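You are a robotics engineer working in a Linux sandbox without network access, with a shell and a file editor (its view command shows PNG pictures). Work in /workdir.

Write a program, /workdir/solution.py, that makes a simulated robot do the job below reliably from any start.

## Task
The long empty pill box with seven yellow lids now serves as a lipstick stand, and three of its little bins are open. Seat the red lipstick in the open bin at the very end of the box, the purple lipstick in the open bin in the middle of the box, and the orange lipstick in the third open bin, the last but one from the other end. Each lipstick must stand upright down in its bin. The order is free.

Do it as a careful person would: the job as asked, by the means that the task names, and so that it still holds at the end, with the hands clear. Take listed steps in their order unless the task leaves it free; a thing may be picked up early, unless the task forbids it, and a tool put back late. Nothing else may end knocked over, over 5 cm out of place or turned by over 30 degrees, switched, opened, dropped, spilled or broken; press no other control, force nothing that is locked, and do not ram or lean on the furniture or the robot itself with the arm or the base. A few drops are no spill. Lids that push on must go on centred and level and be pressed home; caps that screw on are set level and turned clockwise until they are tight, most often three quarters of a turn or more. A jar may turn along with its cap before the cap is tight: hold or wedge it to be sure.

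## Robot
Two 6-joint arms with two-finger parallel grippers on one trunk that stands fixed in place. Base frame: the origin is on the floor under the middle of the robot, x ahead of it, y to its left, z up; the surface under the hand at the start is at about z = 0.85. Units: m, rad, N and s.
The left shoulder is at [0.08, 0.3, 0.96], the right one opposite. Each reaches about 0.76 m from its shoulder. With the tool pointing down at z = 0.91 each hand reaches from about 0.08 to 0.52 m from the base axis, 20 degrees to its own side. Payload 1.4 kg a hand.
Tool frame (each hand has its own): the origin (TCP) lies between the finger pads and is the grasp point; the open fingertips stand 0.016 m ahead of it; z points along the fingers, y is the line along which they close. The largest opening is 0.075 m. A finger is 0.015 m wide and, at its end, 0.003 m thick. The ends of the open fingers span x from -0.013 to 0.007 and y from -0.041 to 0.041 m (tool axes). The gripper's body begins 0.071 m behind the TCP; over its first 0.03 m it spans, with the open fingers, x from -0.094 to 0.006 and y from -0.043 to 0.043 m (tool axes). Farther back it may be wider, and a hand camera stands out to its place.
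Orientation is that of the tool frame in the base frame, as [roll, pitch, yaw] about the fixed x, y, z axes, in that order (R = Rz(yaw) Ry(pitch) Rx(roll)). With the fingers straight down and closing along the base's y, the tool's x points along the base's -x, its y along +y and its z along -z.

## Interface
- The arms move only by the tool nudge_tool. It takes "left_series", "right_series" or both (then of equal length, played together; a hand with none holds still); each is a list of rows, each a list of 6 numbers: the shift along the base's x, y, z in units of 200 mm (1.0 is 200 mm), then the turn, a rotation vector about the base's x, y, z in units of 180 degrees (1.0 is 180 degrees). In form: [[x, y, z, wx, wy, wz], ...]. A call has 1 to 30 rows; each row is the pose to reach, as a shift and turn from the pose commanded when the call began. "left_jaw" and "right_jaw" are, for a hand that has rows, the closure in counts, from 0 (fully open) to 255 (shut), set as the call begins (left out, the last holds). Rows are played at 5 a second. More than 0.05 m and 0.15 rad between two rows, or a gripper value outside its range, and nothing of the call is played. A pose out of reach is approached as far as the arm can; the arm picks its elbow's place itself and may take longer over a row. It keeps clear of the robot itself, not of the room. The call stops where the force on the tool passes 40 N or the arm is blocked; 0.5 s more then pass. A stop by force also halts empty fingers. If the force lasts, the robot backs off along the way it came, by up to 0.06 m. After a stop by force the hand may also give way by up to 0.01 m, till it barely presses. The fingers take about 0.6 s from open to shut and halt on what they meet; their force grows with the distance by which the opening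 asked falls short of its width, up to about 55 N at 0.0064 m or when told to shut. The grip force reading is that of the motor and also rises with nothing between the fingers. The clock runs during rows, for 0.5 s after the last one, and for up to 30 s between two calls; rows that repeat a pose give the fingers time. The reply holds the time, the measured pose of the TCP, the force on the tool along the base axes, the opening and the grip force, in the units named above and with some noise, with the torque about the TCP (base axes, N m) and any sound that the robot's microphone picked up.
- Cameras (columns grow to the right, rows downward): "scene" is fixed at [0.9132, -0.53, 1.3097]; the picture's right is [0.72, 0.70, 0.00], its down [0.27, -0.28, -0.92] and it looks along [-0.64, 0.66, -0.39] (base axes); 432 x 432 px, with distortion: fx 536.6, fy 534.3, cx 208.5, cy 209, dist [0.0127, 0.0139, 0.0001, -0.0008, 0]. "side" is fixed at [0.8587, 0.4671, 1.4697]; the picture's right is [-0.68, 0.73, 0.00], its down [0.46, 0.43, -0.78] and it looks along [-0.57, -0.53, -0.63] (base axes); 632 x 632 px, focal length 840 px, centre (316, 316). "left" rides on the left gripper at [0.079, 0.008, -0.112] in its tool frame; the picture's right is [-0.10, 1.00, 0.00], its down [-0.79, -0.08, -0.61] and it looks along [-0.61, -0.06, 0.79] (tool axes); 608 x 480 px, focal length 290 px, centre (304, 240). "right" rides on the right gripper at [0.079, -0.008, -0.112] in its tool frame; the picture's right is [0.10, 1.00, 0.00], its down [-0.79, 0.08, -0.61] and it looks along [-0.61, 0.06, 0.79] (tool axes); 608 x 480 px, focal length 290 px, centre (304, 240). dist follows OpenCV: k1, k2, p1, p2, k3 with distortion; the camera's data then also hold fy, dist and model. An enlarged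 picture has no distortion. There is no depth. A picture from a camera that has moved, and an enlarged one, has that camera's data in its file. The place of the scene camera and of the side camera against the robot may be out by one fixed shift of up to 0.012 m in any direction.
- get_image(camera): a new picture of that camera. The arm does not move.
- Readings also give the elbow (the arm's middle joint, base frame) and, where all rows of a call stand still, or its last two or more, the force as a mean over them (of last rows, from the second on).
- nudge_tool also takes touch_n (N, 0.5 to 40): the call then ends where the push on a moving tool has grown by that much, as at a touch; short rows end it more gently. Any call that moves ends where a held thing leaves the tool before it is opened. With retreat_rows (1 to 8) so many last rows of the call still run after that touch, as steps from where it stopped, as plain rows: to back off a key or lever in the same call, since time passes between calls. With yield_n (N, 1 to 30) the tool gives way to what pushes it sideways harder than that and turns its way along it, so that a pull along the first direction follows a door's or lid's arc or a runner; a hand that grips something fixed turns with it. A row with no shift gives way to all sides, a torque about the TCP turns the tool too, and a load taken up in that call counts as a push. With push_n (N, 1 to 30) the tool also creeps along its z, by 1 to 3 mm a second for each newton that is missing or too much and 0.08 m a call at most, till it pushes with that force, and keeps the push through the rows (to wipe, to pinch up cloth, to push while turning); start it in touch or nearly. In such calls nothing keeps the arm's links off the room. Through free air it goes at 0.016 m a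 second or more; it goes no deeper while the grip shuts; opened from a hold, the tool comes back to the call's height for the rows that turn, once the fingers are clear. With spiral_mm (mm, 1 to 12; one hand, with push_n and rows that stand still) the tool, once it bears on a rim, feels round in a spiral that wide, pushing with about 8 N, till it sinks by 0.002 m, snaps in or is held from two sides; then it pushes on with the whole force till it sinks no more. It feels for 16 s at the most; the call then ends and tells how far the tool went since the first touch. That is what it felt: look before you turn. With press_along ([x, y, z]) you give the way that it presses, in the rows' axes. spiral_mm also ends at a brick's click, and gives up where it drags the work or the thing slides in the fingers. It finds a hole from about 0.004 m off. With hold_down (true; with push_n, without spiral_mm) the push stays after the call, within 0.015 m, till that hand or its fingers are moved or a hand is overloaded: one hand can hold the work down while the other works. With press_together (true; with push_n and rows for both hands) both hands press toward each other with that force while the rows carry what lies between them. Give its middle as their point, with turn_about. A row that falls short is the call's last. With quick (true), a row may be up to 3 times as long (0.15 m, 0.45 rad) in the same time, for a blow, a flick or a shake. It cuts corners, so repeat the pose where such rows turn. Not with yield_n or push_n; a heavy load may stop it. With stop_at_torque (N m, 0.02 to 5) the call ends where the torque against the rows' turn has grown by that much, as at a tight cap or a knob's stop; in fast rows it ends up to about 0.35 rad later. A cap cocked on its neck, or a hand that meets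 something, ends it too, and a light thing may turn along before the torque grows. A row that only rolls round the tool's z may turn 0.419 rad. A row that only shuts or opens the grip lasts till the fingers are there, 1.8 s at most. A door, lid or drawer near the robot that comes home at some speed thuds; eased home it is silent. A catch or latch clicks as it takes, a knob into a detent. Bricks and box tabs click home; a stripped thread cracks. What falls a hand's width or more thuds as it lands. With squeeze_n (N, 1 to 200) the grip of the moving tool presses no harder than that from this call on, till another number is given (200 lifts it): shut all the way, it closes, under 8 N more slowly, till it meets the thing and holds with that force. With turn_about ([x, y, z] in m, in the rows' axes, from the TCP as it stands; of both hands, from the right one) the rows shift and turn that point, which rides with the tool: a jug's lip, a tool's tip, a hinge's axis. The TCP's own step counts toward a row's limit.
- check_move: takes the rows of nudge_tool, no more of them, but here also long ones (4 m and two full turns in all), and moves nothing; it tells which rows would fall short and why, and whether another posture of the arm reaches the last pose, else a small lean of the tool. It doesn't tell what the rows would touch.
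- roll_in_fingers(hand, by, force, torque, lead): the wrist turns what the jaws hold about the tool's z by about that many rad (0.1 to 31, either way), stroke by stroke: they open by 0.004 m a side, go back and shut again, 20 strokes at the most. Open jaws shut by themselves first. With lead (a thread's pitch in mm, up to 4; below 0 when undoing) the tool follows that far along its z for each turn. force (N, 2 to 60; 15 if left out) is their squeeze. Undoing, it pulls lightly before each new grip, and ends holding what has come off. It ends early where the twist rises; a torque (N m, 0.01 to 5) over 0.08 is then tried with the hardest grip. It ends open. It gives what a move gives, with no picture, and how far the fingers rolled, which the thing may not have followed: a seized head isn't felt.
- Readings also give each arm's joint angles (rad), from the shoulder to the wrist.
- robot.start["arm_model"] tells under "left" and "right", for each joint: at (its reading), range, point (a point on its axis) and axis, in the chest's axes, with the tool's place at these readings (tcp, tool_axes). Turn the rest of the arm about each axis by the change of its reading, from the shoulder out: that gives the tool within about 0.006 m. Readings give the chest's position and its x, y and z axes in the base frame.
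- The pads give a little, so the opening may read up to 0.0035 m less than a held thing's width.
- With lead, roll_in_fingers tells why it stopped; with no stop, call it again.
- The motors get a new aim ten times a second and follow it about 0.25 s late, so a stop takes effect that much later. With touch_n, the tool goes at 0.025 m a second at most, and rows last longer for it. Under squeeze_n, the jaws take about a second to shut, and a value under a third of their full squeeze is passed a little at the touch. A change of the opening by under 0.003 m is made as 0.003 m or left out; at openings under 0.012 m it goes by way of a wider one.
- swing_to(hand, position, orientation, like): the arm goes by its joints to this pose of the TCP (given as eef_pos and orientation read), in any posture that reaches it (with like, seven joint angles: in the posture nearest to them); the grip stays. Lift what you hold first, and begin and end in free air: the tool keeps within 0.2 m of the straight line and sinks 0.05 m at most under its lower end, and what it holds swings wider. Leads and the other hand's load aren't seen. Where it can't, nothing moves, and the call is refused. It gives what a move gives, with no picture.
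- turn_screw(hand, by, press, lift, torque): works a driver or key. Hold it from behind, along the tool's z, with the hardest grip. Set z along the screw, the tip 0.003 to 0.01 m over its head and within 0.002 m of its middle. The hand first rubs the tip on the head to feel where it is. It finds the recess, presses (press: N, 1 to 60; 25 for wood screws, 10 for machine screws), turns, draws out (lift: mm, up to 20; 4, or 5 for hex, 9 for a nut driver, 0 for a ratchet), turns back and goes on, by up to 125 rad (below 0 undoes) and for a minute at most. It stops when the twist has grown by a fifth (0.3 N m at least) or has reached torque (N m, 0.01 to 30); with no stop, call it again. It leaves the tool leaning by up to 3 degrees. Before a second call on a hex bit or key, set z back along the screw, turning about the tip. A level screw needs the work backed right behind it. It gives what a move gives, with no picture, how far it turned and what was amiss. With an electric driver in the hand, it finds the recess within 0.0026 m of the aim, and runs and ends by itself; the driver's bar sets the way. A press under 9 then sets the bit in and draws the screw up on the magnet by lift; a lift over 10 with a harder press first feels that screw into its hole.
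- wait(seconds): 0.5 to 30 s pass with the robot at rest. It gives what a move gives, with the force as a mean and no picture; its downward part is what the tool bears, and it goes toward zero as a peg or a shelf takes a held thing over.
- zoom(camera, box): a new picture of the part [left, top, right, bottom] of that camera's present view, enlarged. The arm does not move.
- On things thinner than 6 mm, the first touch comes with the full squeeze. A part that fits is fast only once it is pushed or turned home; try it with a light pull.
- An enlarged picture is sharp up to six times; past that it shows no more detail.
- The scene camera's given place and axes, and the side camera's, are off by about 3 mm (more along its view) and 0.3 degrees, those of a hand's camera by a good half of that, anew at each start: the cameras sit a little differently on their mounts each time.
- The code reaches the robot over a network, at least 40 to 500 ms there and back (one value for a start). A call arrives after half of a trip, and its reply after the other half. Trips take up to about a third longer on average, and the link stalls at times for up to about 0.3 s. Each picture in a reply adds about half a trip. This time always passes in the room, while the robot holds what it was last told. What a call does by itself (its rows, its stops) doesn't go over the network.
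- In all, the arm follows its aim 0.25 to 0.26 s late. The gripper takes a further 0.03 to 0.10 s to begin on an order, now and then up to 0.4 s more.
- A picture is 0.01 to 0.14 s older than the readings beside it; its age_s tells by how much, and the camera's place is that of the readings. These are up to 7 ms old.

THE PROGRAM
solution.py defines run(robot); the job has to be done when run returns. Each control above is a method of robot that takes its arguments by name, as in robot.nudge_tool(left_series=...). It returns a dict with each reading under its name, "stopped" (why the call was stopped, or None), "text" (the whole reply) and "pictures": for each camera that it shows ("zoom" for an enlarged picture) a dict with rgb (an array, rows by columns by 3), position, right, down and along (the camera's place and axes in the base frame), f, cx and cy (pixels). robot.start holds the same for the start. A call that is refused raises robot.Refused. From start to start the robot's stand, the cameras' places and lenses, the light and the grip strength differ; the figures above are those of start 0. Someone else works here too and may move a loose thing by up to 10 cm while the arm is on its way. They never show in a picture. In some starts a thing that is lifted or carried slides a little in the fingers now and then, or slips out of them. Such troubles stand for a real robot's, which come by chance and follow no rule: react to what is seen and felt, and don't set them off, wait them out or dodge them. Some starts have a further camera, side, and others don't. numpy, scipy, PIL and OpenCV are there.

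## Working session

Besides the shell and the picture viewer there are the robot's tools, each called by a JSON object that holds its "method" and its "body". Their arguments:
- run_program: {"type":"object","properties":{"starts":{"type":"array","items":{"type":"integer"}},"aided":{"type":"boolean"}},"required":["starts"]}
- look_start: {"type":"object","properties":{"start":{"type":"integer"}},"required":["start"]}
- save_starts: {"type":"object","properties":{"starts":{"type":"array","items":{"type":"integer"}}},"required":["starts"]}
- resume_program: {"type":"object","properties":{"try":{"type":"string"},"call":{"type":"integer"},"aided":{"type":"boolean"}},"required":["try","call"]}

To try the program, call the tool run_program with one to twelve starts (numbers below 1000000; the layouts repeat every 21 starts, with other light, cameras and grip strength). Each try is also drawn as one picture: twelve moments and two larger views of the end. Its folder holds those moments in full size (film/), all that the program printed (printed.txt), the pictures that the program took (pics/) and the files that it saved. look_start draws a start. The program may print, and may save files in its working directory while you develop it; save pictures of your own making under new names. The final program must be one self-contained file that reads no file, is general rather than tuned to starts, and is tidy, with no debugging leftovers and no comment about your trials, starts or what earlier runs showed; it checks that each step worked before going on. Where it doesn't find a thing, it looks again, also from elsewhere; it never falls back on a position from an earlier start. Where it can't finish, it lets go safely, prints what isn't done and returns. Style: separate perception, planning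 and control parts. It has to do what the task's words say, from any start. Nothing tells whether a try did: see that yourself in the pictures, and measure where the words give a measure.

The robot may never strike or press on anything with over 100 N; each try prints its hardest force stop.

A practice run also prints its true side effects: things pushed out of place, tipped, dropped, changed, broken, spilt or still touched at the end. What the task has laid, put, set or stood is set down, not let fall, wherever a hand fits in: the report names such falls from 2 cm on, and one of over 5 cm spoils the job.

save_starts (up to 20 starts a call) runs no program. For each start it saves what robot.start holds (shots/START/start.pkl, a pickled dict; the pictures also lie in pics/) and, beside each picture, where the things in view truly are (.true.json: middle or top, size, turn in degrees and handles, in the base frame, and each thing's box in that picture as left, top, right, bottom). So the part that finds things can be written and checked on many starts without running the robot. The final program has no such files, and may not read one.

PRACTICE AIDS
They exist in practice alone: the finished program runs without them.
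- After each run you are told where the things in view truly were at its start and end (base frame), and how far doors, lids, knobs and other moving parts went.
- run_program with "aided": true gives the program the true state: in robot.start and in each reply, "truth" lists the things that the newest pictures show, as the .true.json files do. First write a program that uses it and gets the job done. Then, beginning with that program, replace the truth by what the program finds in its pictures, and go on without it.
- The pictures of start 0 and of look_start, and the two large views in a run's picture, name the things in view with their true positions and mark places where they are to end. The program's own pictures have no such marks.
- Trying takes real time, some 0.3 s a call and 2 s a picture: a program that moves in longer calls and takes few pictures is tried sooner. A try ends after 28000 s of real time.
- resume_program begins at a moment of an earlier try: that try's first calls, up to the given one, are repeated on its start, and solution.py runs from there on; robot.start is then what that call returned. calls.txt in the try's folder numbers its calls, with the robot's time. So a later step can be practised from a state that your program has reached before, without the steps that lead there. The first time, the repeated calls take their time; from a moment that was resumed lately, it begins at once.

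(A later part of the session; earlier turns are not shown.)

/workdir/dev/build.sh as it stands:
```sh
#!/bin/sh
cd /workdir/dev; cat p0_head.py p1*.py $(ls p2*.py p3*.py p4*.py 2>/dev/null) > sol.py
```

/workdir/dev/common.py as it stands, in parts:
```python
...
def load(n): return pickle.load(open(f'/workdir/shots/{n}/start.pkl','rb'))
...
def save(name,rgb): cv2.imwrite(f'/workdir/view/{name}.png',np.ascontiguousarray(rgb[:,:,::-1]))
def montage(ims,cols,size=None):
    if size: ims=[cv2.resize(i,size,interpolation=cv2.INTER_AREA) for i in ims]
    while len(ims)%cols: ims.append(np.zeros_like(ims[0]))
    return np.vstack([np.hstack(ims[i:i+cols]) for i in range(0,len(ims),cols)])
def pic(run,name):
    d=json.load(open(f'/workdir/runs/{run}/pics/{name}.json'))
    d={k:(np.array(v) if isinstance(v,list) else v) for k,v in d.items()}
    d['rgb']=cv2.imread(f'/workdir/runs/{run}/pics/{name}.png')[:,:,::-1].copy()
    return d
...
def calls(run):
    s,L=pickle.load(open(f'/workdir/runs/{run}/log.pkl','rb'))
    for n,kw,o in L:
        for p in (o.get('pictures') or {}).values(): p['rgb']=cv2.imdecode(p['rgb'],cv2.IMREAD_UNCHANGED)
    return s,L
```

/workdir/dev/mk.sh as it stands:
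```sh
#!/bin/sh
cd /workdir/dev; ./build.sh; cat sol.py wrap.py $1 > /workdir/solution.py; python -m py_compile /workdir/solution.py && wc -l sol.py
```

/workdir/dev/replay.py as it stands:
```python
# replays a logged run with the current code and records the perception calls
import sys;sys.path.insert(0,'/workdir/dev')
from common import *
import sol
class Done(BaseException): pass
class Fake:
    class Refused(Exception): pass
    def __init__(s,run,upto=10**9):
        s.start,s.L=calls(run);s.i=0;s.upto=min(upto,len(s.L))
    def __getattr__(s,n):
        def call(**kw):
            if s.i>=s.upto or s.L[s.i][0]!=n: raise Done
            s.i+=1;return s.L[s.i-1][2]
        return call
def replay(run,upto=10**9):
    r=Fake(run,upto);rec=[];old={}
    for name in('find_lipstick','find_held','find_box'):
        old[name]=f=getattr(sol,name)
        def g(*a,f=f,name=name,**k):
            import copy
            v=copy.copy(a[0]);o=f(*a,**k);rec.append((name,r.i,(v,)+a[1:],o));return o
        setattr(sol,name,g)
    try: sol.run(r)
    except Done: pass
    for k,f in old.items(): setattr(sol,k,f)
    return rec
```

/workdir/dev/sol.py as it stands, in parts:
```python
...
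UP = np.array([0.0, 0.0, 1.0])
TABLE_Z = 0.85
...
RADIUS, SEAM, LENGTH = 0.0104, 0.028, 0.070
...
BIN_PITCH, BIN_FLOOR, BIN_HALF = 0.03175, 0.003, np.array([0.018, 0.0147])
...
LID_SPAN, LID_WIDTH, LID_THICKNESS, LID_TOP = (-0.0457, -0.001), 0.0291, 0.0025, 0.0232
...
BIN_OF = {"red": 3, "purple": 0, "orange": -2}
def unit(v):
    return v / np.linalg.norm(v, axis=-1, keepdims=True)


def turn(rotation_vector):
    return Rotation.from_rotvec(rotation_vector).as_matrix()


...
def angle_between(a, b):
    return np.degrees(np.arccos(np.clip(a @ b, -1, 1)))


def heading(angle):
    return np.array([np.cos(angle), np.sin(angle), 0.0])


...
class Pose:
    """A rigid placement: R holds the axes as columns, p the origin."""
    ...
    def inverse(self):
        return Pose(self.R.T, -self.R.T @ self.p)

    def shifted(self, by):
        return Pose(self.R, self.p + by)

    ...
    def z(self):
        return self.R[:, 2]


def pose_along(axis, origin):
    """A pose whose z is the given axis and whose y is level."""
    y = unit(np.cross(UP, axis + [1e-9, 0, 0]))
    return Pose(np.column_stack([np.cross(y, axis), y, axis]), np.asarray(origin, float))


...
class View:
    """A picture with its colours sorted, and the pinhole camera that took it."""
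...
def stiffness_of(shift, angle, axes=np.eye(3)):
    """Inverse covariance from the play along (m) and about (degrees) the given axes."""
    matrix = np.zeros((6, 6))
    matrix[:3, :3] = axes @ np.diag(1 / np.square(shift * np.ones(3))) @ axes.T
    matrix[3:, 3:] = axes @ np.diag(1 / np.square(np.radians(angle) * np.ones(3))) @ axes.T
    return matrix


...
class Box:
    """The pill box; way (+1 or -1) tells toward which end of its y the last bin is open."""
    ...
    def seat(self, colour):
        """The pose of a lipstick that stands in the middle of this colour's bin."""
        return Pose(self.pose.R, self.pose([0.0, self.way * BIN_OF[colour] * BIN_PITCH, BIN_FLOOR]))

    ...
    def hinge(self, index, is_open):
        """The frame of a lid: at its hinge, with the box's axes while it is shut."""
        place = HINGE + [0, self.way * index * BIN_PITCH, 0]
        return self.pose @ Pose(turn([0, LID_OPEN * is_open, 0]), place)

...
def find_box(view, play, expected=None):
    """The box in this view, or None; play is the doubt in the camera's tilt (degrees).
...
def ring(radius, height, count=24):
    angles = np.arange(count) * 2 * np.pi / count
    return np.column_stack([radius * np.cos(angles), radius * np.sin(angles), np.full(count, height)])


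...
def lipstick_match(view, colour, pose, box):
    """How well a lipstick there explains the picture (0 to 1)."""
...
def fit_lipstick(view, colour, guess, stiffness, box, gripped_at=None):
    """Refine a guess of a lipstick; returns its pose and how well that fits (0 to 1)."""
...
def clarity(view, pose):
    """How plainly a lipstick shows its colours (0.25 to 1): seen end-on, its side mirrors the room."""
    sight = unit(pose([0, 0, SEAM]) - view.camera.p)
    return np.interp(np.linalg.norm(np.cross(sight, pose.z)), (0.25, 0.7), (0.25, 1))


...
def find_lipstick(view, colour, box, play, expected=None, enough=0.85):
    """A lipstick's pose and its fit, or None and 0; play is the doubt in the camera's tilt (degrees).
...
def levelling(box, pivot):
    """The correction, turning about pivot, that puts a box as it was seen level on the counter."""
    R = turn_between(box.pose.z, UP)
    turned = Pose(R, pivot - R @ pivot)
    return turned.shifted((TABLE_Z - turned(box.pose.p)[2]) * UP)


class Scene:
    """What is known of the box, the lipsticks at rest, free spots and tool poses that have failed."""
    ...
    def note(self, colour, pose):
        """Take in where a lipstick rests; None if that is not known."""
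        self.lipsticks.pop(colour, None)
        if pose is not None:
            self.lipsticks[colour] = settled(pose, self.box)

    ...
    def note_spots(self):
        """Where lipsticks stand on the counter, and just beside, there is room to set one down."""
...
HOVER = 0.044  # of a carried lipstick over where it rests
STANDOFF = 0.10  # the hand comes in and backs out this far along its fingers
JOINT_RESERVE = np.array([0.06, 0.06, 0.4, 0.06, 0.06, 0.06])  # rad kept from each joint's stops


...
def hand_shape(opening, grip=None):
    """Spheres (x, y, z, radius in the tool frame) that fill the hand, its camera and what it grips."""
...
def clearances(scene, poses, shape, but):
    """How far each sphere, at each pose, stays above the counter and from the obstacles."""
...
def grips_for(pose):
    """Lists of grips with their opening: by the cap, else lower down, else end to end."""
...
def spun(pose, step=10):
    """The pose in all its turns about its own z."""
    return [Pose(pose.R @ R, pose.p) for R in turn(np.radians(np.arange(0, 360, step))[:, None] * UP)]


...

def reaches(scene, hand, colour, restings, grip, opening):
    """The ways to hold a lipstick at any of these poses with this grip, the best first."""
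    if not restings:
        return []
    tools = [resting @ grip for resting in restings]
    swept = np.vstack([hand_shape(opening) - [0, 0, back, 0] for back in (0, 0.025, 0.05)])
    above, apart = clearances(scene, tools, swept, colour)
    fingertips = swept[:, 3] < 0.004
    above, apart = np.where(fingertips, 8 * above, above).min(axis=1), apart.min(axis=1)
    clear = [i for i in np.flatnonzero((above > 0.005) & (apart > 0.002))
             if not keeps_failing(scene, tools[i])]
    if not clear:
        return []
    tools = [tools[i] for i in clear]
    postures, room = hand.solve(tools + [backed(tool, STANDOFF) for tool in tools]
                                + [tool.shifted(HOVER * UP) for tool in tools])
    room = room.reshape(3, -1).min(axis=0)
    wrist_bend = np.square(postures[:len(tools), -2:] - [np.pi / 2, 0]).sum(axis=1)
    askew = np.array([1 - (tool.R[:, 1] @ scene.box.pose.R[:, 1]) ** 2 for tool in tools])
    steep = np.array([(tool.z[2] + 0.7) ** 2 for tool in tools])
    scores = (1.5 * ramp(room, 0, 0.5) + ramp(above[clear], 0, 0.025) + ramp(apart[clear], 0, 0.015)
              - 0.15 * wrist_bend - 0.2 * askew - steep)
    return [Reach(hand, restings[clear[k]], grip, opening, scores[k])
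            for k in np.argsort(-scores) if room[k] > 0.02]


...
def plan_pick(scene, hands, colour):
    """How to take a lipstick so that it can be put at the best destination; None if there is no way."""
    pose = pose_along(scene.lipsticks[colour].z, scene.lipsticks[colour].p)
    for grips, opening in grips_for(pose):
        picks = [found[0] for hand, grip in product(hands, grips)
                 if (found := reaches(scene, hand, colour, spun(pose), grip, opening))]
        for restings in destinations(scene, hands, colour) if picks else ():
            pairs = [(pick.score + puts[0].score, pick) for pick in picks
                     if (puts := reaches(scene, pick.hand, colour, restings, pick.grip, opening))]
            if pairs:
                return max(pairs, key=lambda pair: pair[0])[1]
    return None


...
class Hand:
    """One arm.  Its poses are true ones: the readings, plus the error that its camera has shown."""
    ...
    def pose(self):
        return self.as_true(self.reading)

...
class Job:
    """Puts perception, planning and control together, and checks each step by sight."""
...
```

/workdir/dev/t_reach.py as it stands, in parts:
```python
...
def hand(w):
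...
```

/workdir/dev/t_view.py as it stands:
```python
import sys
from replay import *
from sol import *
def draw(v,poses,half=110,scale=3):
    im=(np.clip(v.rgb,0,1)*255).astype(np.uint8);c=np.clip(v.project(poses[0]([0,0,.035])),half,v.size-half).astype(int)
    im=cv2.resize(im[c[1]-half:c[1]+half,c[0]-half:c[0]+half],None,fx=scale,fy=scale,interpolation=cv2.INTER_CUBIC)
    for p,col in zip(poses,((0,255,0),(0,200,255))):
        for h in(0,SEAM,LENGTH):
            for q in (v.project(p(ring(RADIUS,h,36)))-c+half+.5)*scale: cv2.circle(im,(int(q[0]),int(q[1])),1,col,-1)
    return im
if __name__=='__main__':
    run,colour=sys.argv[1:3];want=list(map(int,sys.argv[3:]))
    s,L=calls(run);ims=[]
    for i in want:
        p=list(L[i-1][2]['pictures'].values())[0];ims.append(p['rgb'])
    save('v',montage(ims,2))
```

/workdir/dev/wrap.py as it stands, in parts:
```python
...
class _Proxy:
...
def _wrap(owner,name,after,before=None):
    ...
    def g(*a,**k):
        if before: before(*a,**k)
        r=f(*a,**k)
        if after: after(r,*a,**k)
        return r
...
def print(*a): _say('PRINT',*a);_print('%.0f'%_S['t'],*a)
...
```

View /workdir/view/v.png

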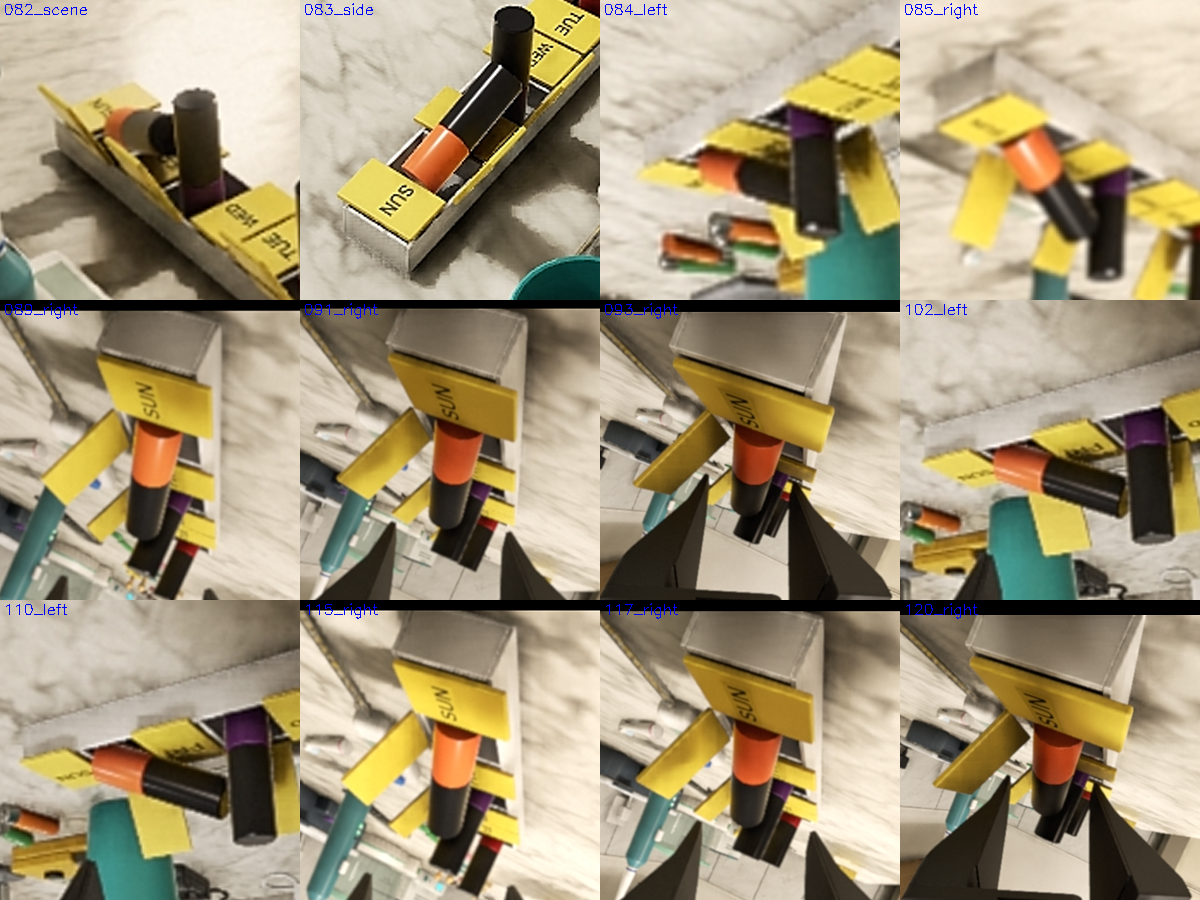

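```bash
cd /workdir/dev; cat > t_110.py <<'E'
from common import *
from sol import *
from t_view import draw
def view(n,ref=None):
    v=View(pic('024_start110',n));b=find_box(v,4. if 'left' in n or 'right' in n else .3)
    if b is None: return v,None
    if ref is None: ref=Box(levelling(b,b.pose.p)@b.pose,b.way)
    v.camera=ref.pose@b.pose.inverse()@v.camera
    return v,ref
v,B=view('083_side');T,f=find_lipstick(v,'orange',B,.3);print(T.p,T.z,f)
ims=[]
for n in '082_scene 083_side 084_left 085_right 089_right 091_right 093_right 097_scene 098_side 099_left 100_right 102_left 110_left 115_right 117_right 120_right'.split():
    v,b=view(n,B)
    if b is None: print(n,'no box');continue
    q,f=find_lipstick(v,'orange',B,.8)
    e,fe=fit_lipstick(v,'orange',T,stiffness_of([.05,.05,.0011],[1.5,1.5,30]),B)
    print(n,'free',None if q is None else (np.round(q.p*1e3),np.round(q.z,2),round(f,2)),'exp',np.round((e.p-T.p)*1e3),'%.0f'%angle_between(e.z,T.z),'fit %.2f match %.2f clar %.2f'%(fe,lipstick_match(v,'orange',e,B),clarity(v,e)))
    if n[:3] in('089','091','093','120'): ims.append(draw(v,[T,e],half=150,scale=1))
save('v',montage(ims,4))
E
python t_110.py
```

```text
[ 0.5733 -0.0781  0.8699] [0.0862 0.9445 0.317 ] 0.6738079058731012
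082_scene free None exp [2. 0. 0.] 12 fit 0.23 match 0.40 clar 0.79
083_side free (array([568., -69., 860.]), array([-0.06,  1.  ,  0.  ]), np.float64(0.61)) exp [-0. -0.  0.] 0 fit 0.66 match 0.80 clar 1.00
084_left free (array([559., -60., 879.]), array([0.25, 0.88, 0.39]), np.float64(0.78)) exp [-6. -5.  0.] 21 fit 0.68 match 0.93 clar 1.00
085_right free (array([569., -82., 874.]), array([0.17, 0.92, 0.36]), np.float64(0.65)) exp [ 3.  4. -0.] 7 fit 0.75 match 0.87 clar 1.00
089_right no box
091_right no box
093_right no box
097_scene free None exp [ 2. -0.  0.] 12 fit 0.23 match 0.40 clar 0.78
098_side free (array([568., -69., 860.]), array([-0.06,  1.  ,  0.  ]), np.float64(0.61)) exp [0. 0. 0.] 0 fit 0.66 match 0.80 clar 1.00
099_left free (array([560., -60., 878.]), array([0.25, 0.89, 0.39]), np.float64(0.77)) exp [-8. -4.  0.] 25 fit 0.69 match 0.93 clar 1.00
100_right free (array([564., -84., 880.]), array([-0.48,  0.35,  0.8 ]), np.float64(0.71)) exp [2. 4. 0.] 6 fit 0.67 match 0.80 clar 1.00
102_left free (array([592., -92., 861.]), array([0.35, 0.86, 0.37]), np.float64(0.73)) exp [-6. -2. -0.] 24 fit 0.65 match 0.80 clar 1.00
110_left free (array([593., -93., 861.]), array([0.34, 0.86, 0.37]), np.float64(0.74)) exp [-5. -3. -0.] 24 fit 0.69 match 0.80 clar 1.00
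115_right no box
117_right no box
120_right no boxTraceback (most recent call last):
  File "/workdir/dev/t_110.py", line 19, in <module>
    save('v',montage(ims,4))
             ~~~~~~~^^^^^^^
  File "/workdir/dev/common.py", line 15, in montage
    return np.vstack([np.hstack(ims[i:i+cols]) for i in range(0,len(ims),cols)])
           ~~~~~~~~~^^^^^^^^^^^^^^^^^^^^^^^^^^^^^^^^^^^^^^^^^^^^^^^^^^^^^^^^^^^^
    return _nx.concatenate(arrs, 0, dtype=dtype, casting=casting)
           ~~~~~~~~~~~~~~~^^^^^^^^^^^^^^^^^^^^^^^^^^^^^^^^^^^^^^^
ValueError: need at least one array to concatenate
```

View /workdir/view/v.png

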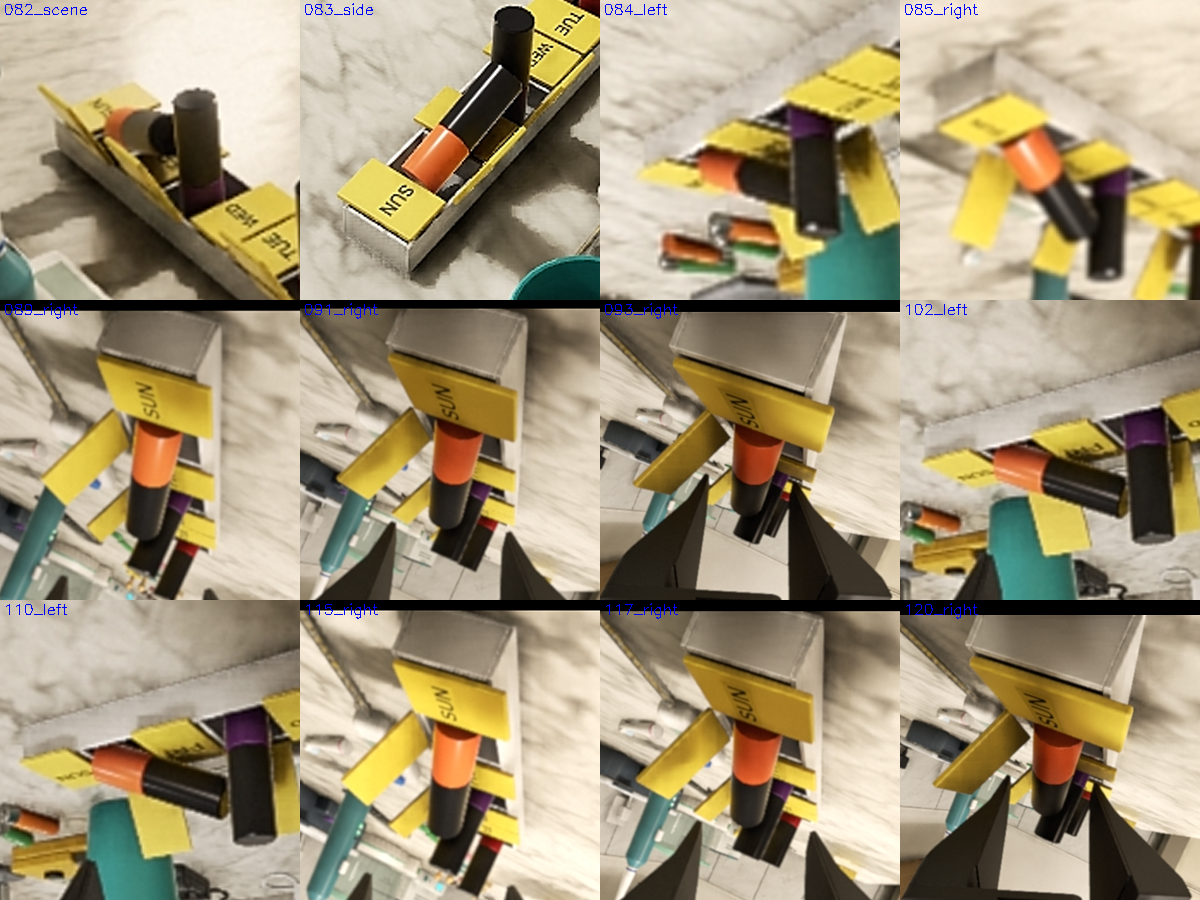

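```bash
cd /workdir/dev; cat > x_res.py <<'E'

_ji=Job.__init__
def _j(s,robot):
    if 'arm_model' not in robot.start: robot.start['arm_model']=ARM
    robot.start.setdefault('pictures',{})
    _ji(s,robot);s.fixed_cameras=['scene','side']
Job.__init__=_j
E
python - <<'E'
from common import *
s,L=calls('025_start110')
am={k:{a:np.array(b).tolist() for a,b in v.items()} if isinstance(v,dict) else v for k,v in s['arm_model'].items()}
open('x_res.py','a').write('ARM=%r\n'%am)
E
./mk.sh x_res.py
```

```text
1389 sol.py
```

{"method": "resume_program", "body": {"try": "024_start110", "call": 62}}

```text
start 110: the program ran to its end; ended at 169 s after 24 calls; force stops 0; side effects: none; picture: runs/026_start110/film.png
truly, at the start (base frame, m): red lipstick middle [0.48, 0.12, 0.882], turned -90.0 degrees; monday cell of the morning pill box top [0.58, 0.095, 0.853], turned -90.0 degrees; purple lipstick middle [0.48, 0.0, 0.882], turned -90.0 degrees; thursday cell of the morning pill box top [0.58, 0.0, 0.853], turned -90.0 degrees; orange lipstick middle [0.48, -0.12, 0.882], turned -90.0 degrees; saturday cell of the morning pill box top [0.58, -0.063, 0.853], turned -90.0 degrees; lipstick cap middle [0.48, 0.12, 0.899], turned -90.0 degrees; lipstick cap middle [0.48, -0.12, 0.899], turned -90.0 degrees; oils drawer middle [0.571, 0.314, 0.716], slid to 0.0 (shut 0.0, open 0.312); cuticle pusher middle [0.655, 0.298, 0.854], turned -86.0 degrees; sunday lid of the morning pill box middle [0.577, -0.095, 0.872], turned to -0.0 degrees (shut 0.0, open 115.0); battery drawer middle [0.571, -0.164, 0.716], slid to 0.0 (shut 0.0, open 0.312); monday lid of the morning pill box middle [0.611, 0.095, 0.892], turned to 115.0 degrees (shut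 0.0, open 115.0); tuesday lid of the morning pill box middle [0.577, 0.064, 0.872], turned to -0.0 degrees (shut 0.0, open 115.0); calcium tablet middle [0.658, -0.467, 0.857], turned -90.0 degrees; lipstick cap middle [0.48, 0.0, 0.899], turned -90.0 degrees
truly, at the end (base frame, m): red lipstick middle [0.58, 0.096, 0.885], turned -80.0 degrees; monday cell of the morning pill box top [0.58, 0.095, 0.853], turned -90.0 degrees; purple lipstick middle [0.582, 0.0, 0.885], turned -64.0 degrees; thursday cell of the morning pill box top [0.58, 0.0, 0.853], turned -90.0 degrees; orange lipstick middle [0.584, -0.048, 0.884], turned 3.0 degrees; saturday cell of the morning pill box top [0.58, -0.063, 0.853], turned -90.0 degrees; sunday lid of the morning pill box middle [0.577, -0.095, 0.872], turned to -0.0 degrees (shut 0.0, open 115.0); lipstick cap middle [0.58, 0.096, 0.902], turned -80.0 degrees; cuticle pusher middle [0.655, 0.298, 0.854], turned -86.0 degrees; rechargeable battery middle [0.672, -0.259, 0.857], turned 80.0 degrees; monday lid of the morning pill box middle [0.611, 0.095, 0.892], turned to 115.0 degrees (shut 0.0, open 115.0); saturday lid of the morning pill box middle [0.611, -0.063, 0.892], turned to 115.0 degrees (shut 0.0, open 115.0); rechargeable battery middle [0.672, -0.199, 0.857], turned -82.0 degrees; rechargeable battery middle [0.688, -0.291, 0.857], turned -70.0 degrees; rechargeable battery middle [0.688, -0.229, 0.857], turned -102.0 degrees; lipstick cap middle [0.586, -0.033, 0.891], turned 3.0 degrees
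truly, parts that move: oils drawer slides from 0 (shut) to 312 (open) mm: 0 at the start, 0 to 0 on the way, 0 at the end; sunday lid of the morning pill box turns from 0 (shut) to 115 (open) degrees: -0 at the start, -0 to -0 on the way, -0 at the end; battery drawer slides from 0 (shut) to 312 (open) mm: 0 at the start, 0 to 0 on the way, 0 at the end; monday lid of the morning pill box turns from 0 (shut) to 115 (open) degrees: 115 at the start, 115 to 115 on the way, 115 at the end; tuesday lid of the morning pill box turns from 0 (shut) to 115 (open) degrees: -0 at the start, -0 to -0 on the way, -0 at the end; saturday lid of the morning pill box turns from 0 (shut) to 115 (open) degrees: 115 at the start, 115 to 115 on the way, 115 at the end; friday lid of the morning pill box turns from 0 (shut) to 115 (open) degrees: -0 at the start, -0 to -0 on the way, -0 at the end; wednesday lid of the morning pill box turns from 0 (shut) to 115 (open) degrees: -0 at the start, -0 to -0 on the way, -0 at the end
130 Looking afresh: there is no way to take the orange lipstick.
141 Looking afresh: there is no way to take the orange lipstick.
162 Looking afresh: there is no way to take the orange lipstick.
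169 Not seated: orange.
```

```bash
cd /workdir/dev; grep -v -E "lip (red|purple)|error|follow" ../runs/026_start110/trace.txt | cut -c1-120; cat t_plan5.py | head -40
```

```text
   0.0 #0 CLEAR_HANDS
   0.0 #0 SURVEY
   0.0 #1   box ('[575.0 -9.7 838.8]', '[-0.0 0.0 0.1]', '0.81')
   0.0 #1   lip orange None
   0.0 #2   box ('[575.2 -1.5 843.0]', '[-0.0 0.2 -0.2]', '0.86')
   0.0 #2   lip orange ('[568.6 -77.0 860.4]', '[-3.7 57.2 0.0]', '0.59')
   0.0 #3   box ('[572.2 0.1 829.4]', '[2.7 -1.4 -3.3]', '0.85')
   0.0 #3   lip orange ('[561.0 -72.5 876.9]', '[16.7 49.9 22.7]', '0.77')
   0.0 #4   box ('[587.4 4.8 874.4]', '[4.0 0.4 -2.5]', '0.87')
   0.0 #4   lip orange ('[567.9 -88.0 877.8]', '[-28.3 20.0 45.6]', '0.71')
 129.7 #6   box ('[571.3 -2.6 854.4]', '[1.5 2.2 0.4]', '0.87')
 129.7 #6   lip orange ('[589.4 -98.2 862.8]', '[16.3 50.2 22.2]', '0.68')
 129.7 #6   noted red [574.6 86.8 853.0] [-0.0 0.0 1.0]
 129.7 #6   noted purple [575.5 -10.3 853.0] [-0.0 -0.0 1.0]
 129.7 #6   noted orange [567.9 -87.6 870.6] [0.4 0.8 0.4]
 129.7 #6 PICK orange None
 129.7 #6 PRINT Looking afresh: there is no way to take the orange lipstick.
 129.7 #6 CLEAR_HANDS
 135.6 #7 SURVEY
 135.6 #8   box ('[574.6 -10.5 838.3]', '[-0.0 0.0 -0.0]', '0.80')
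 135.6 #8   lip orange None
 135.6 #9   box ('[574.9 -1.1 842.5]', '[-0.1 0.2 -0.2]', '0.86')
 135.6 #9   lip orange ('[568.2 -78.0 860.4]', '[-3.8 57.2 0.0]', '0.59')
 135.6 #10   box ('[578.8 -16.7 853.9]', '[-1.3 -2.1 -0.2]', '0.85')
 135.6 #10   lip orange ('[565.1 -86.6 869.5]', '[23.9 46.6 23.3]', '0.76')
 135.6 #11   box ('[577.7 -7.5 848.5]', '[0.2 -1.1 0.3]', '0.86')
 135.6 #11   lip orange ('[602.3 -56.4 854.9]', '[-10.7 42.2 37.3]', '0.61')
 141.4 #13   box ('[571.8 -5.1 852.7]', '[1.1 2.1 0.0]', '0.86')
 141.4 #13   lip orange ('[579.8 -97.7 864.2]', '[28.2 46.1 18.9]', '0.75')
 141.4 #13   noted orange [566.8 -90.9 868.4] [0.5 0.8 0.4]
 141.4 #13 PICK orange None
 141.4 #13 PRINT Looking afresh: there is no way to take the orange lipstick.
 141.4 #13 CLEAR_HANDS
 147.3 #14 SURVEY
 147.3 #15   box ('[575.8 -8.2 840.0]', '[-0.0 0.0 -0.0]', '0.80')
 147.3 #15   lip orange None
 147.3 #16   box ('[575.1 -1.3 842.9]', '[-0.0 0.2 -0.2]', '0.86')
 147.3 #16   lip orange ('[569.4 -75.5 860.4]', '[-3.8 57.2 0.0]', '0.60')
 147.3 #17   box ('[580.7 -17.8 853.4]', '[-1.2 -2.0 0.0]', '0.85')
 147.3 #17   lip orange ('[566.0 -85.7 869.1]', '[25.5 46.0 22.8]', '0.72')
 147.3 #18   box ('[574.2 -10.9 850.3]', '[-0.0 0.2 -0.1]', '0.86')
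 147.3 #18   lip orange ('[574.7 87.0 853.0]', '[0.2 -0.0 57.3]', '0.64')
 153.4 #20   box ('[573.1 -2.4 852.3]', '[1.1 1.9 -0.4]', '0.87')
 153.4 #20   lip orange ('[598.9 -100.5 859.3]', '[14.2 50.8 22.5]', '0.72')
 162.4 #23   box ('[574.7 -1.7 851.8]', '[1.4 1.4 -0.1]', '0.89')
 162.4 #23   lip orange ('[572.5 -85.5 871.3]', '[11.2 51.8 21.7]', '0.91')
 162.4 #23   noted orange [567.4 -84.0 872.0] [0.3 0.9 0.4]
 162.4 #23 PICK orange None
 162.4 #23 PRINT Looking afresh: there is no way to take the orange lipstick.
 162.4 #23 CLEAR_HANDS
 168.6 #24 PRINT Not seated: orange.
from common import *
from sol import *
from multiprocessing import Pool
import sys
class R: start=load(0)
def scene(k):
    rng=np.random.default_rng(k);x,y=((.58,0),(.63,0),(.58,.05))[k%3];sc=Scene();sc.box=Box(Pose(np.eye(3),np.array([x,y,.85])),1)
    for c,dy in zip(BIN_OF,(.12,0,-.12)): sc.note(c,pose_along(UP,np.array([x-.1,y+dy,.85])))
    sc.note_spots();c=list(BIN_OF)[k//3%3]
    for o in BIN_OF: sc.note(o,sc.box.seat(o))
    sh=lipstick_shape(pose_along(UP,np.zeros(3)))
    while True:
        a=heading(rng.uniform(0,6.28));p=pose_along(a,np.array([x-rng.uniform(.035,.085),y+rng.uniform(-.13,.14),.85+RADIUS])-.035*a)
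        if clearances(sc,[p],sh,c)[1].min()>-.0015: break
    sc.note(c,p);return sc,c,p
def go(k):
    sc,c,p=scene(k);hands=[Hand(R,s) for s in('left','right')];hist=[]
    for _ in range(4):
        r=plan_pick(sc,hands,c)
        if r is None: hist.append('none');break
        hist.append('%.0f/%.0f'%(r.opening*1e3,r.grip.p[2]*1e3));sc.note(c,None);q=plan_put(sc,hands,r.hand,c,r.grip);sc.note(c,q.resting)
        if sc.is_seated(c): break
    return k,c,(p([0,0,.035])-sc.box.pose.p).round(3)[:2],p.z.round(2)[:2],sc.box.pose.p[0],sc.is_seated(c),hist
if __name__=='__main__':
    ks=list(map(int,sys.argv[1:])) or range(150)
    res=Pool(2).map(go,ks,1);print(len(res),sum(r[5] for r in res))
    import collections;print(collections.Counter((r[6][0],len(r[6])) for r in res))
    for r in res:
        if not r[5]: print(r)
```

```bash
cd /workdir/dev; cat > gen_prop.py <<'E'
from common import *
from sol import *
from multiprocessing import Pool
PTS=np.vstack([ring(RADIUS,h,14) for h in np.linspace(0,LENGTH,24)]+[ring(RADIUS/2,h,6) for h in(0,LENGTH)])-[0,0,LENGTH/2]
def parts(box):
    I=box.pose;P=[(I,[-.02,-.112,-.1],[.02,.112,BIN_FLOOR]),(I,[-.02,-.112,0],[-.018,.112,.0205]),(I,[.018,-.112,0],[.02,.112,.0205])]
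    for i in range(-3,4):
        y=i*BIN_PITCH
        if i in BIN_OF.values():
            P.append((box.hinge(i,True),[LID_SPAN[0],-LID_WIDTH/2,-.001],[0,LID_WIDTH/2,.002]))
        else:
            P.append((I,[-.02,y-.017,0],[.02,y+.017,.0205]));P.append((I,[-.0257,y-.0146,.0207],[.019,y+.0146,.0232]))
    P.append((I,[-.02,.11,0],[.02,.113,.0205]))
    return [(p.inverse(),np.array(a),np.array(b)) for p,a,b in P]
def hits(pose,P,others):
    x=pose(PTS)
    if x[:,2].min()<TABLE_Z: return True
    for o in others:
        if np.any((np.linalg.norm(x[:,:2]-o[:2],axis=1)<RADIUS)&(x[:,2]<o[2]+LENGTH)): return True
    for inv,a,b in P:
        l=inv(x)
        if np.any(np.all((l>a)&(l<b),axis=1)): return True
    return False
def make(k):
    rng=np.random.default_rng(k);x,y=((.58,0),(.63,0),(.58,.05))[k%3];box=Box(Pose(np.eye(3),np.array([x,y,.85])),1);P=parts(box)
    n=k//3%3;cs=list(BIN_OF);c=cs[n]
    others={o:(box.seat(o).p+rng.uniform(-1,1,3)*[.003,.002,0] if i<n else np.array([x-.1,y+(.12,0,-.12)[i],.85])) for i,o in enumerate(cs) if o!=c}
    while True:
        t=np.radians(rng.uniform(10,115));a=np.sin(t)*heading(rng.uniform(0,6.28))+np.cos(t)*UP
        p=pose_along(a,box.seat(c).p+[rng.uniform(-.045,.005),rng.normal()*.022,.085])
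        if hits(p,P,others.values()): continue
        while not hits(p.shifted(-.002*UP),P,others.values()): p=p.shifted(-.002*UP)
        for it in range(900):
            w=rng.normal(size=3)*rng.choice([.01,.04]);piv=p([0,0,rng.uniform(-.035,.035)])
            R=turn(w);q=(Pose(R,piv-R@piv)@p).shifted(rng.normal(size=3)*.0005)
            if q.p[2]<p.p[2]-.2*np.linalg.norm((q.p-p.p)[:2])-1e-5 and not hits(q,P,others.values()): p=q
        foot=pose_along(p.z,p([0,0,-LENGTH/2]));tilt=angle_between(p.z,UP)
        if tilt<12 or (abs(tilt-90)<6 and p.p[2]<.864): continue
        return (x,y),c,(foot.R,foot.p),others
if __name__=='__main__':
    res=Pool(2).map(make,range(180),1);pickle.dump(res,open('props.pkl','wb'))
    print(np.histogram([angle_between(r[2][0][:,2],UP) for r in res],np.arange(0,181,15))[0])
E
time python gen_prop.py
cat > t_prop.py <<'E'
from common import *
from sol import *
import sol,sys,collections,time
from multiprocessing import Pool
class R: start=load(0)
D=pickle.load(open('props.pkl','rb'))
def scene(k,noise=0):
    (x,y),c,p,others=D[k];sc=Scene();sc.box=Box(Pose(np.eye(3),np.array([x,y,.85])),1)
    for o,dy in zip(BIN_OF,(.12,0,-.12)): sc.note(o,pose_along(UP,np.array([x-.1,y+dy,.85])))
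    sc.note_spots()
    for o,q in others.items(): sc.note(o,pose_along(UP,q))
    sc.note(c,Pose(*p));return sc,c
def go(k):
    sc,c=scene(k);p=sc.lipsticks[c];hands=[Hand(R,s) for s in('left','right')];t=time.time()
    r=plan_pick(sc,hands,c)
    return k,c,sc.box.pose.p[0],((p.p-sc.box.seat(c).p)*1e3).round(),p.z.round(2),None if r is None else '%.0f/%.0f'%(r.opening*1e3,r.grip.p[2]*1e3),round(time.time()-t)
if __name__=='__main__':
    res=Pool(2).map(go,list(map(int,sys.argv[1:])) or range(len(D)),1);print(collections.Counter(r[5] for r in res),max(r[6] for r in res))
    for r in res:
        if r[5] is None: print(*r)
E
time python t_prop.py
```

```text
[ 0  8  8 20 43 43 44 12  2  0  0  0]
Counter({'50/52': 143, '34/52': 12, '34/35': 10, '75/35': 7, '34/18': 4, None: 4}) 8
28 red 0.63 [-39.   8.  25.] [ 0.81 -0.58  0.11] None 3
64 red 0.63 [-29.   2.  28.] [ 0.85 -0.51  0.07] None 3
91 red 0.63 [-37.   8.  23.] [ 0.87 -0.46  0.18] None 2
163 red 0.63 [-52.  11.  17.] [ 0.99 -0.03  0.16] None 5
real	0m10.722s
user	0m20.657s
sys	0m0.108s

real	2m55.866s
user	5m40.760s
sys	0m4.710s
```

```bash
cd /workdir/dev; python - <<'E'
s=open('p2_plan.py').read()
s=s.replace('''STANDOFF = 0.10  # the hand comes in and backs out this far along its fingers
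''','''STANDOFF = 0.10  # the hand comes in and backs out this far along its fingers
MARGINS = (0.002, -0.001, -0.004)  # from the hand to other things; for want of room it brushes them
''')
s=s.replace('''def reaches(scene, hand, colour, restings, grip, opening):''','''def reaches(scene, hand, colour, restings, grip, opening, margin=MARGINS[0]):''')
s=s.replace('''(above > 0.005) & (apart > 0.002))''','''(above > 0.005) & (apart > margin))''')
s=s.replace('''    for grips, opening in grips_for(pose):
        picks = [found[0] for hand, grip in product(hands, grips)
                 if (found := reaches(scene, hand, colour, spun(pose), grip, opening))]
''','''    for margin, (grips, opening) in product(MARGINS, grips_for(pose)):
        picks = [found[0] for hand, grip in product(hands, grips)
                 if (found := reaches(scene, hand, colour, spun(pose), grip, opening, margin))]
''')
open('p2_plan.py','w').write(s)
from common import *
from sol import *
D=pickle.load(open('props.pkl','rb'))[:180]
o={'red':np.array([.58,.096,.853]),'purple':np.array([.582,0,.853])}
for p,z in (([.580,-.077,.871],[.12,.9,.42]),([.5729,-.0779,.8706],[.4,.8,.4]),([.5722,-.0804,.8684],[.5,.8,.4]),([.5716,-.0758,.872],[.3,.9,.4])):
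    q=pose_along(unit(np.array(z)),np.array(p));D.append(((.58,0),'orange',(q.R,q.p),o))
pickle.dump(D,open('props.pkl','wb'))
E
./build.sh; cat > t_prop2.py <<'E'
from t_prop import *
def go2(k):
    sc,c=scene(k);hands=[Hand(R,s) for s in('left','right')];t=time.time();r=plan_pick(sc,hands,c)
    if r is None: return k,None,round(time.time()-t)
    T=r.resting@r.grip;z=r.grip.z
    ap=clearances(sc,[T],np.vstack([hand_shape(r.opening)-[0,0,b,0] for b in(0,.025,.05)]),c)[1].min()
    return k,r.hand.side,'%.0f/%.0f'%(r.opening*1e3,r.grip.p[2]*1e3),'lean %.0f th %.0f az %.0f apart %.1f'%(np.degrees(np.arctan2(z[0],-z[2])),angle_between(T.z,-UP),np.degrees(np.arctan2(T.z[1],T.z[0])),ap*1e3),round(time.time()-t)
if __name__=='__main__':
    for r in Pool(2).map(go2,list(map(int,sys.argv[1:])),1): print(*r)
E
python t_prop2.py 28 64 91 163 180 181 182 183
```

```text
28 right 34/18 lean -80 th 50 az 62 apart -0.7 8
64 right 50/52 lean 130 th 63 az 10 apart -3.5 8
91 right 34/52 lean 135 th 62 az -4 apart 0.6 4
163 right 50/52 lean 130 th 61 az 32 apart -3.5 12
180 right 50/52 lean 120 th 58 az 62 apart 5.1 2
181 right 34/52 lean 125 th 60 az 54 apart 2.5 1
182 right 50/52 lean 120 th 56 az 37 apart -0.4 3
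183 right 50/52 lean 120 th 56 az 51 apart 4.2 2
```

```bash
cd /workdir/dev; python - <<'E'
s=open('x_res.py').read()
s=s.replace("s.fixed_cameras=['scene','side']\n","s.fixed_cameras=['scene','side']\n    for c,y in zip(BIN_OF,(.11,-.01,-.13)): s.scene.note(c,pose_along(UP,np.array([.475,y,.85])))\n    s.scene.note_spots();s.scene.lipsticks={}\n")
s+='''
_wrap(_G,'fit_lipstick',lambda r,v,c,g,st,b,*a:_LOGFIT.append((len(_LOG),c,v.camera,g,st,b,r)))
_LOGFIT=[];_run2=run
def run(robot):
    _run2(robot)
    _pk.dump([(i,c,(cam.R,cam.p),(g.R,g.p),st,None if b is None else (b.pose.R,b.pose.p,b.way),(r[0].R,r[0].p,r[1])) for i,c,cam,g,st,b,r in _LOGFIT],open('fits.pkl','wb'))
'''
open('x_res.py','w').write(s)
E
./mk.sh x_res.py
```

```text
1390 sol.py
```

{"method": "resume_program", "body": {"try": "024_start110", "call": 62}}

```text
start 110: the program ran to its end; ended at 382 s after 140 calls; force stops 0; side effects: none; picture: runs/027_start110/film.png
truly, at the start (base frame, m): red lipstick middle [0.48, 0.12, 0.882], turned -90.0 degrees; monday cell of the morning pill box top [0.58, 0.095, 0.853], turned -90.0 degrees; purple lipstick middle [0.48, 0.0, 0.882], turned -90.0 degrees; thursday cell of the morning pill box top [0.58, 0.0, 0.853], turned -90.0 degrees; orange lipstick middle [0.48, -0.12, 0.882], turned -90.0 degrees; saturday cell of the morning pill box top [0.58, -0.063, 0.853], turned -90.0 degrees; lipstick cap middle [0.48, 0.12, 0.899], turned -90.0 degrees; lipstick cap middle [0.48, -0.12, 0.899], turned -90.0 degrees; oils drawer middle [0.571, 0.314, 0.716], slid to 0.0 (shut 0.0, open 0.312); cuticle pusher middle [0.655, 0.298, 0.854], turned -86.0 degrees; sunday lid of the morning pill box middle [0.577, -0.095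, 0.872], turned to -0.0 degrees (shut 0.0, open 115.0); battery drawer middle [0.571, -0.164, 0.716], slid to 0.0 (shut 0.0, open 0.312); monday lid of the morning pill box middle [0.611, 0.095, 0.892], turned to 115.0 degrees (shut 0.0, open 115.0); tuesday lid of the morning pill box middle [0.577, 0.064, 0.872], turned to -0.0 degrees (shut 0.0, open 115.0); calcium tablet middle [0.658, -0.467, 0.857], turned -90.0 degrees; lipstick cap middle [0.48, 0.0, 0.899], turned -90.0 degrees
truly, at the end (base frame, m): red lipstick middle [0.58, 0.096, 0.885], turned -80.0 degrees; monday cell of the morning pill box top [0.58, 0.095, 0.853], turned -90.0 degrees; purple lipstick middle [0.581, 0.001, 0.885], turned -64.0 degrees; thursday cell of the morning pill box top [0.58, 0.0, 0.853], turned -90.0 degrees; orange lipstick middle [0.581, -0.064, 0.885], turned -10.0 degrees; saturday cell of the morning pill box top [0.58, -0.064, 0.853], turned -90.0 degrees; lipstick cap middle [0.58, 0.096, 0.902], turned -80.0 degrees; sunday lid of the morning pill box middle [0.576, -0.095, 0.872], turned to -0.0 degrees (shut 0.0, open 115.0); cuticle pusher middle [0.655, 0.298, 0.854], turned -86.0 degrees; lipstick cap middle [0.581, -0.064, 0.902], turned -10.0 degrees; rechargeable battery middle [0.672, -0.259, 0.857], turned 80.0 degrees; monday lid of the morning pill box middle [0.611, 0.095, 0.892], turned to 115.0 degrees (shut 0.0, open 115.0); saturday lid of the morning pill box middle [0.61, -0.064, 0.892], turned to 115.0 degrees (shut 0.0, open 115.0); rechargeable battery middle [0.672, -0.199, 0.857], turned -82.0 degrees; tuesday lid of the morning pill box middle [0.576, 0.063, 0.872], turned to -0.0 degrees (shut 0.0, open 115.0); rechargeable battery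 middle [0.688, -0.291, 0.857], turned -70.0 degrees
truly, parts that move: oils drawer slides from 0 (shut) to 312 (open) mm: 0 at the start, 0 to 0 on the way, 0 at the end; sunday lid of the morning pill box turns from 0 (shut) to 115 (open) degrees: -0 at the start, -0 to -0 on the way, -0 at the end; battery drawer slides from 0 (shut) to 312 (open) mm: 0 at the start, 0 to 0 on the way, 0 at the end; monday lid of the morning pill box turns from 0 (shut) to 115 (open) degrees: 115 at the start, 115 to 115 on the way, 115 at the end; tuesday lid of the morning pill box turns from 0 (shut) to 115 (open) degrees: -0 at the start, -0 to -0 on the way, -0 at the end; saturday lid of the morning pill box turns from 0 (shut) to 115 (open) degrees: 115 at the start, 115 to 115 on the way, 115 at the end; wednesday lid of the morning pill box turns from 0 (shut) to 115 (open) degrees: -0 at the start, -0 to -0 on the way, -0 at the end; friday lid of the morning pill box turns from 0 (shut) to 115 (open) degrees: -0 at the start, -0 to -0 on the way, -0 at the end
142 Looking afresh: the orange lipstick has moved.
177 Looking afresh: the orange lipstick has moved.
224 Looking afresh: stopped in row 7 (right hand): the held thing left the tool; the commanded pose is now the measured one.
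250 Looking afresh: the orange lipstick has moved.
382 All three lipsticks stand in their bins.
```

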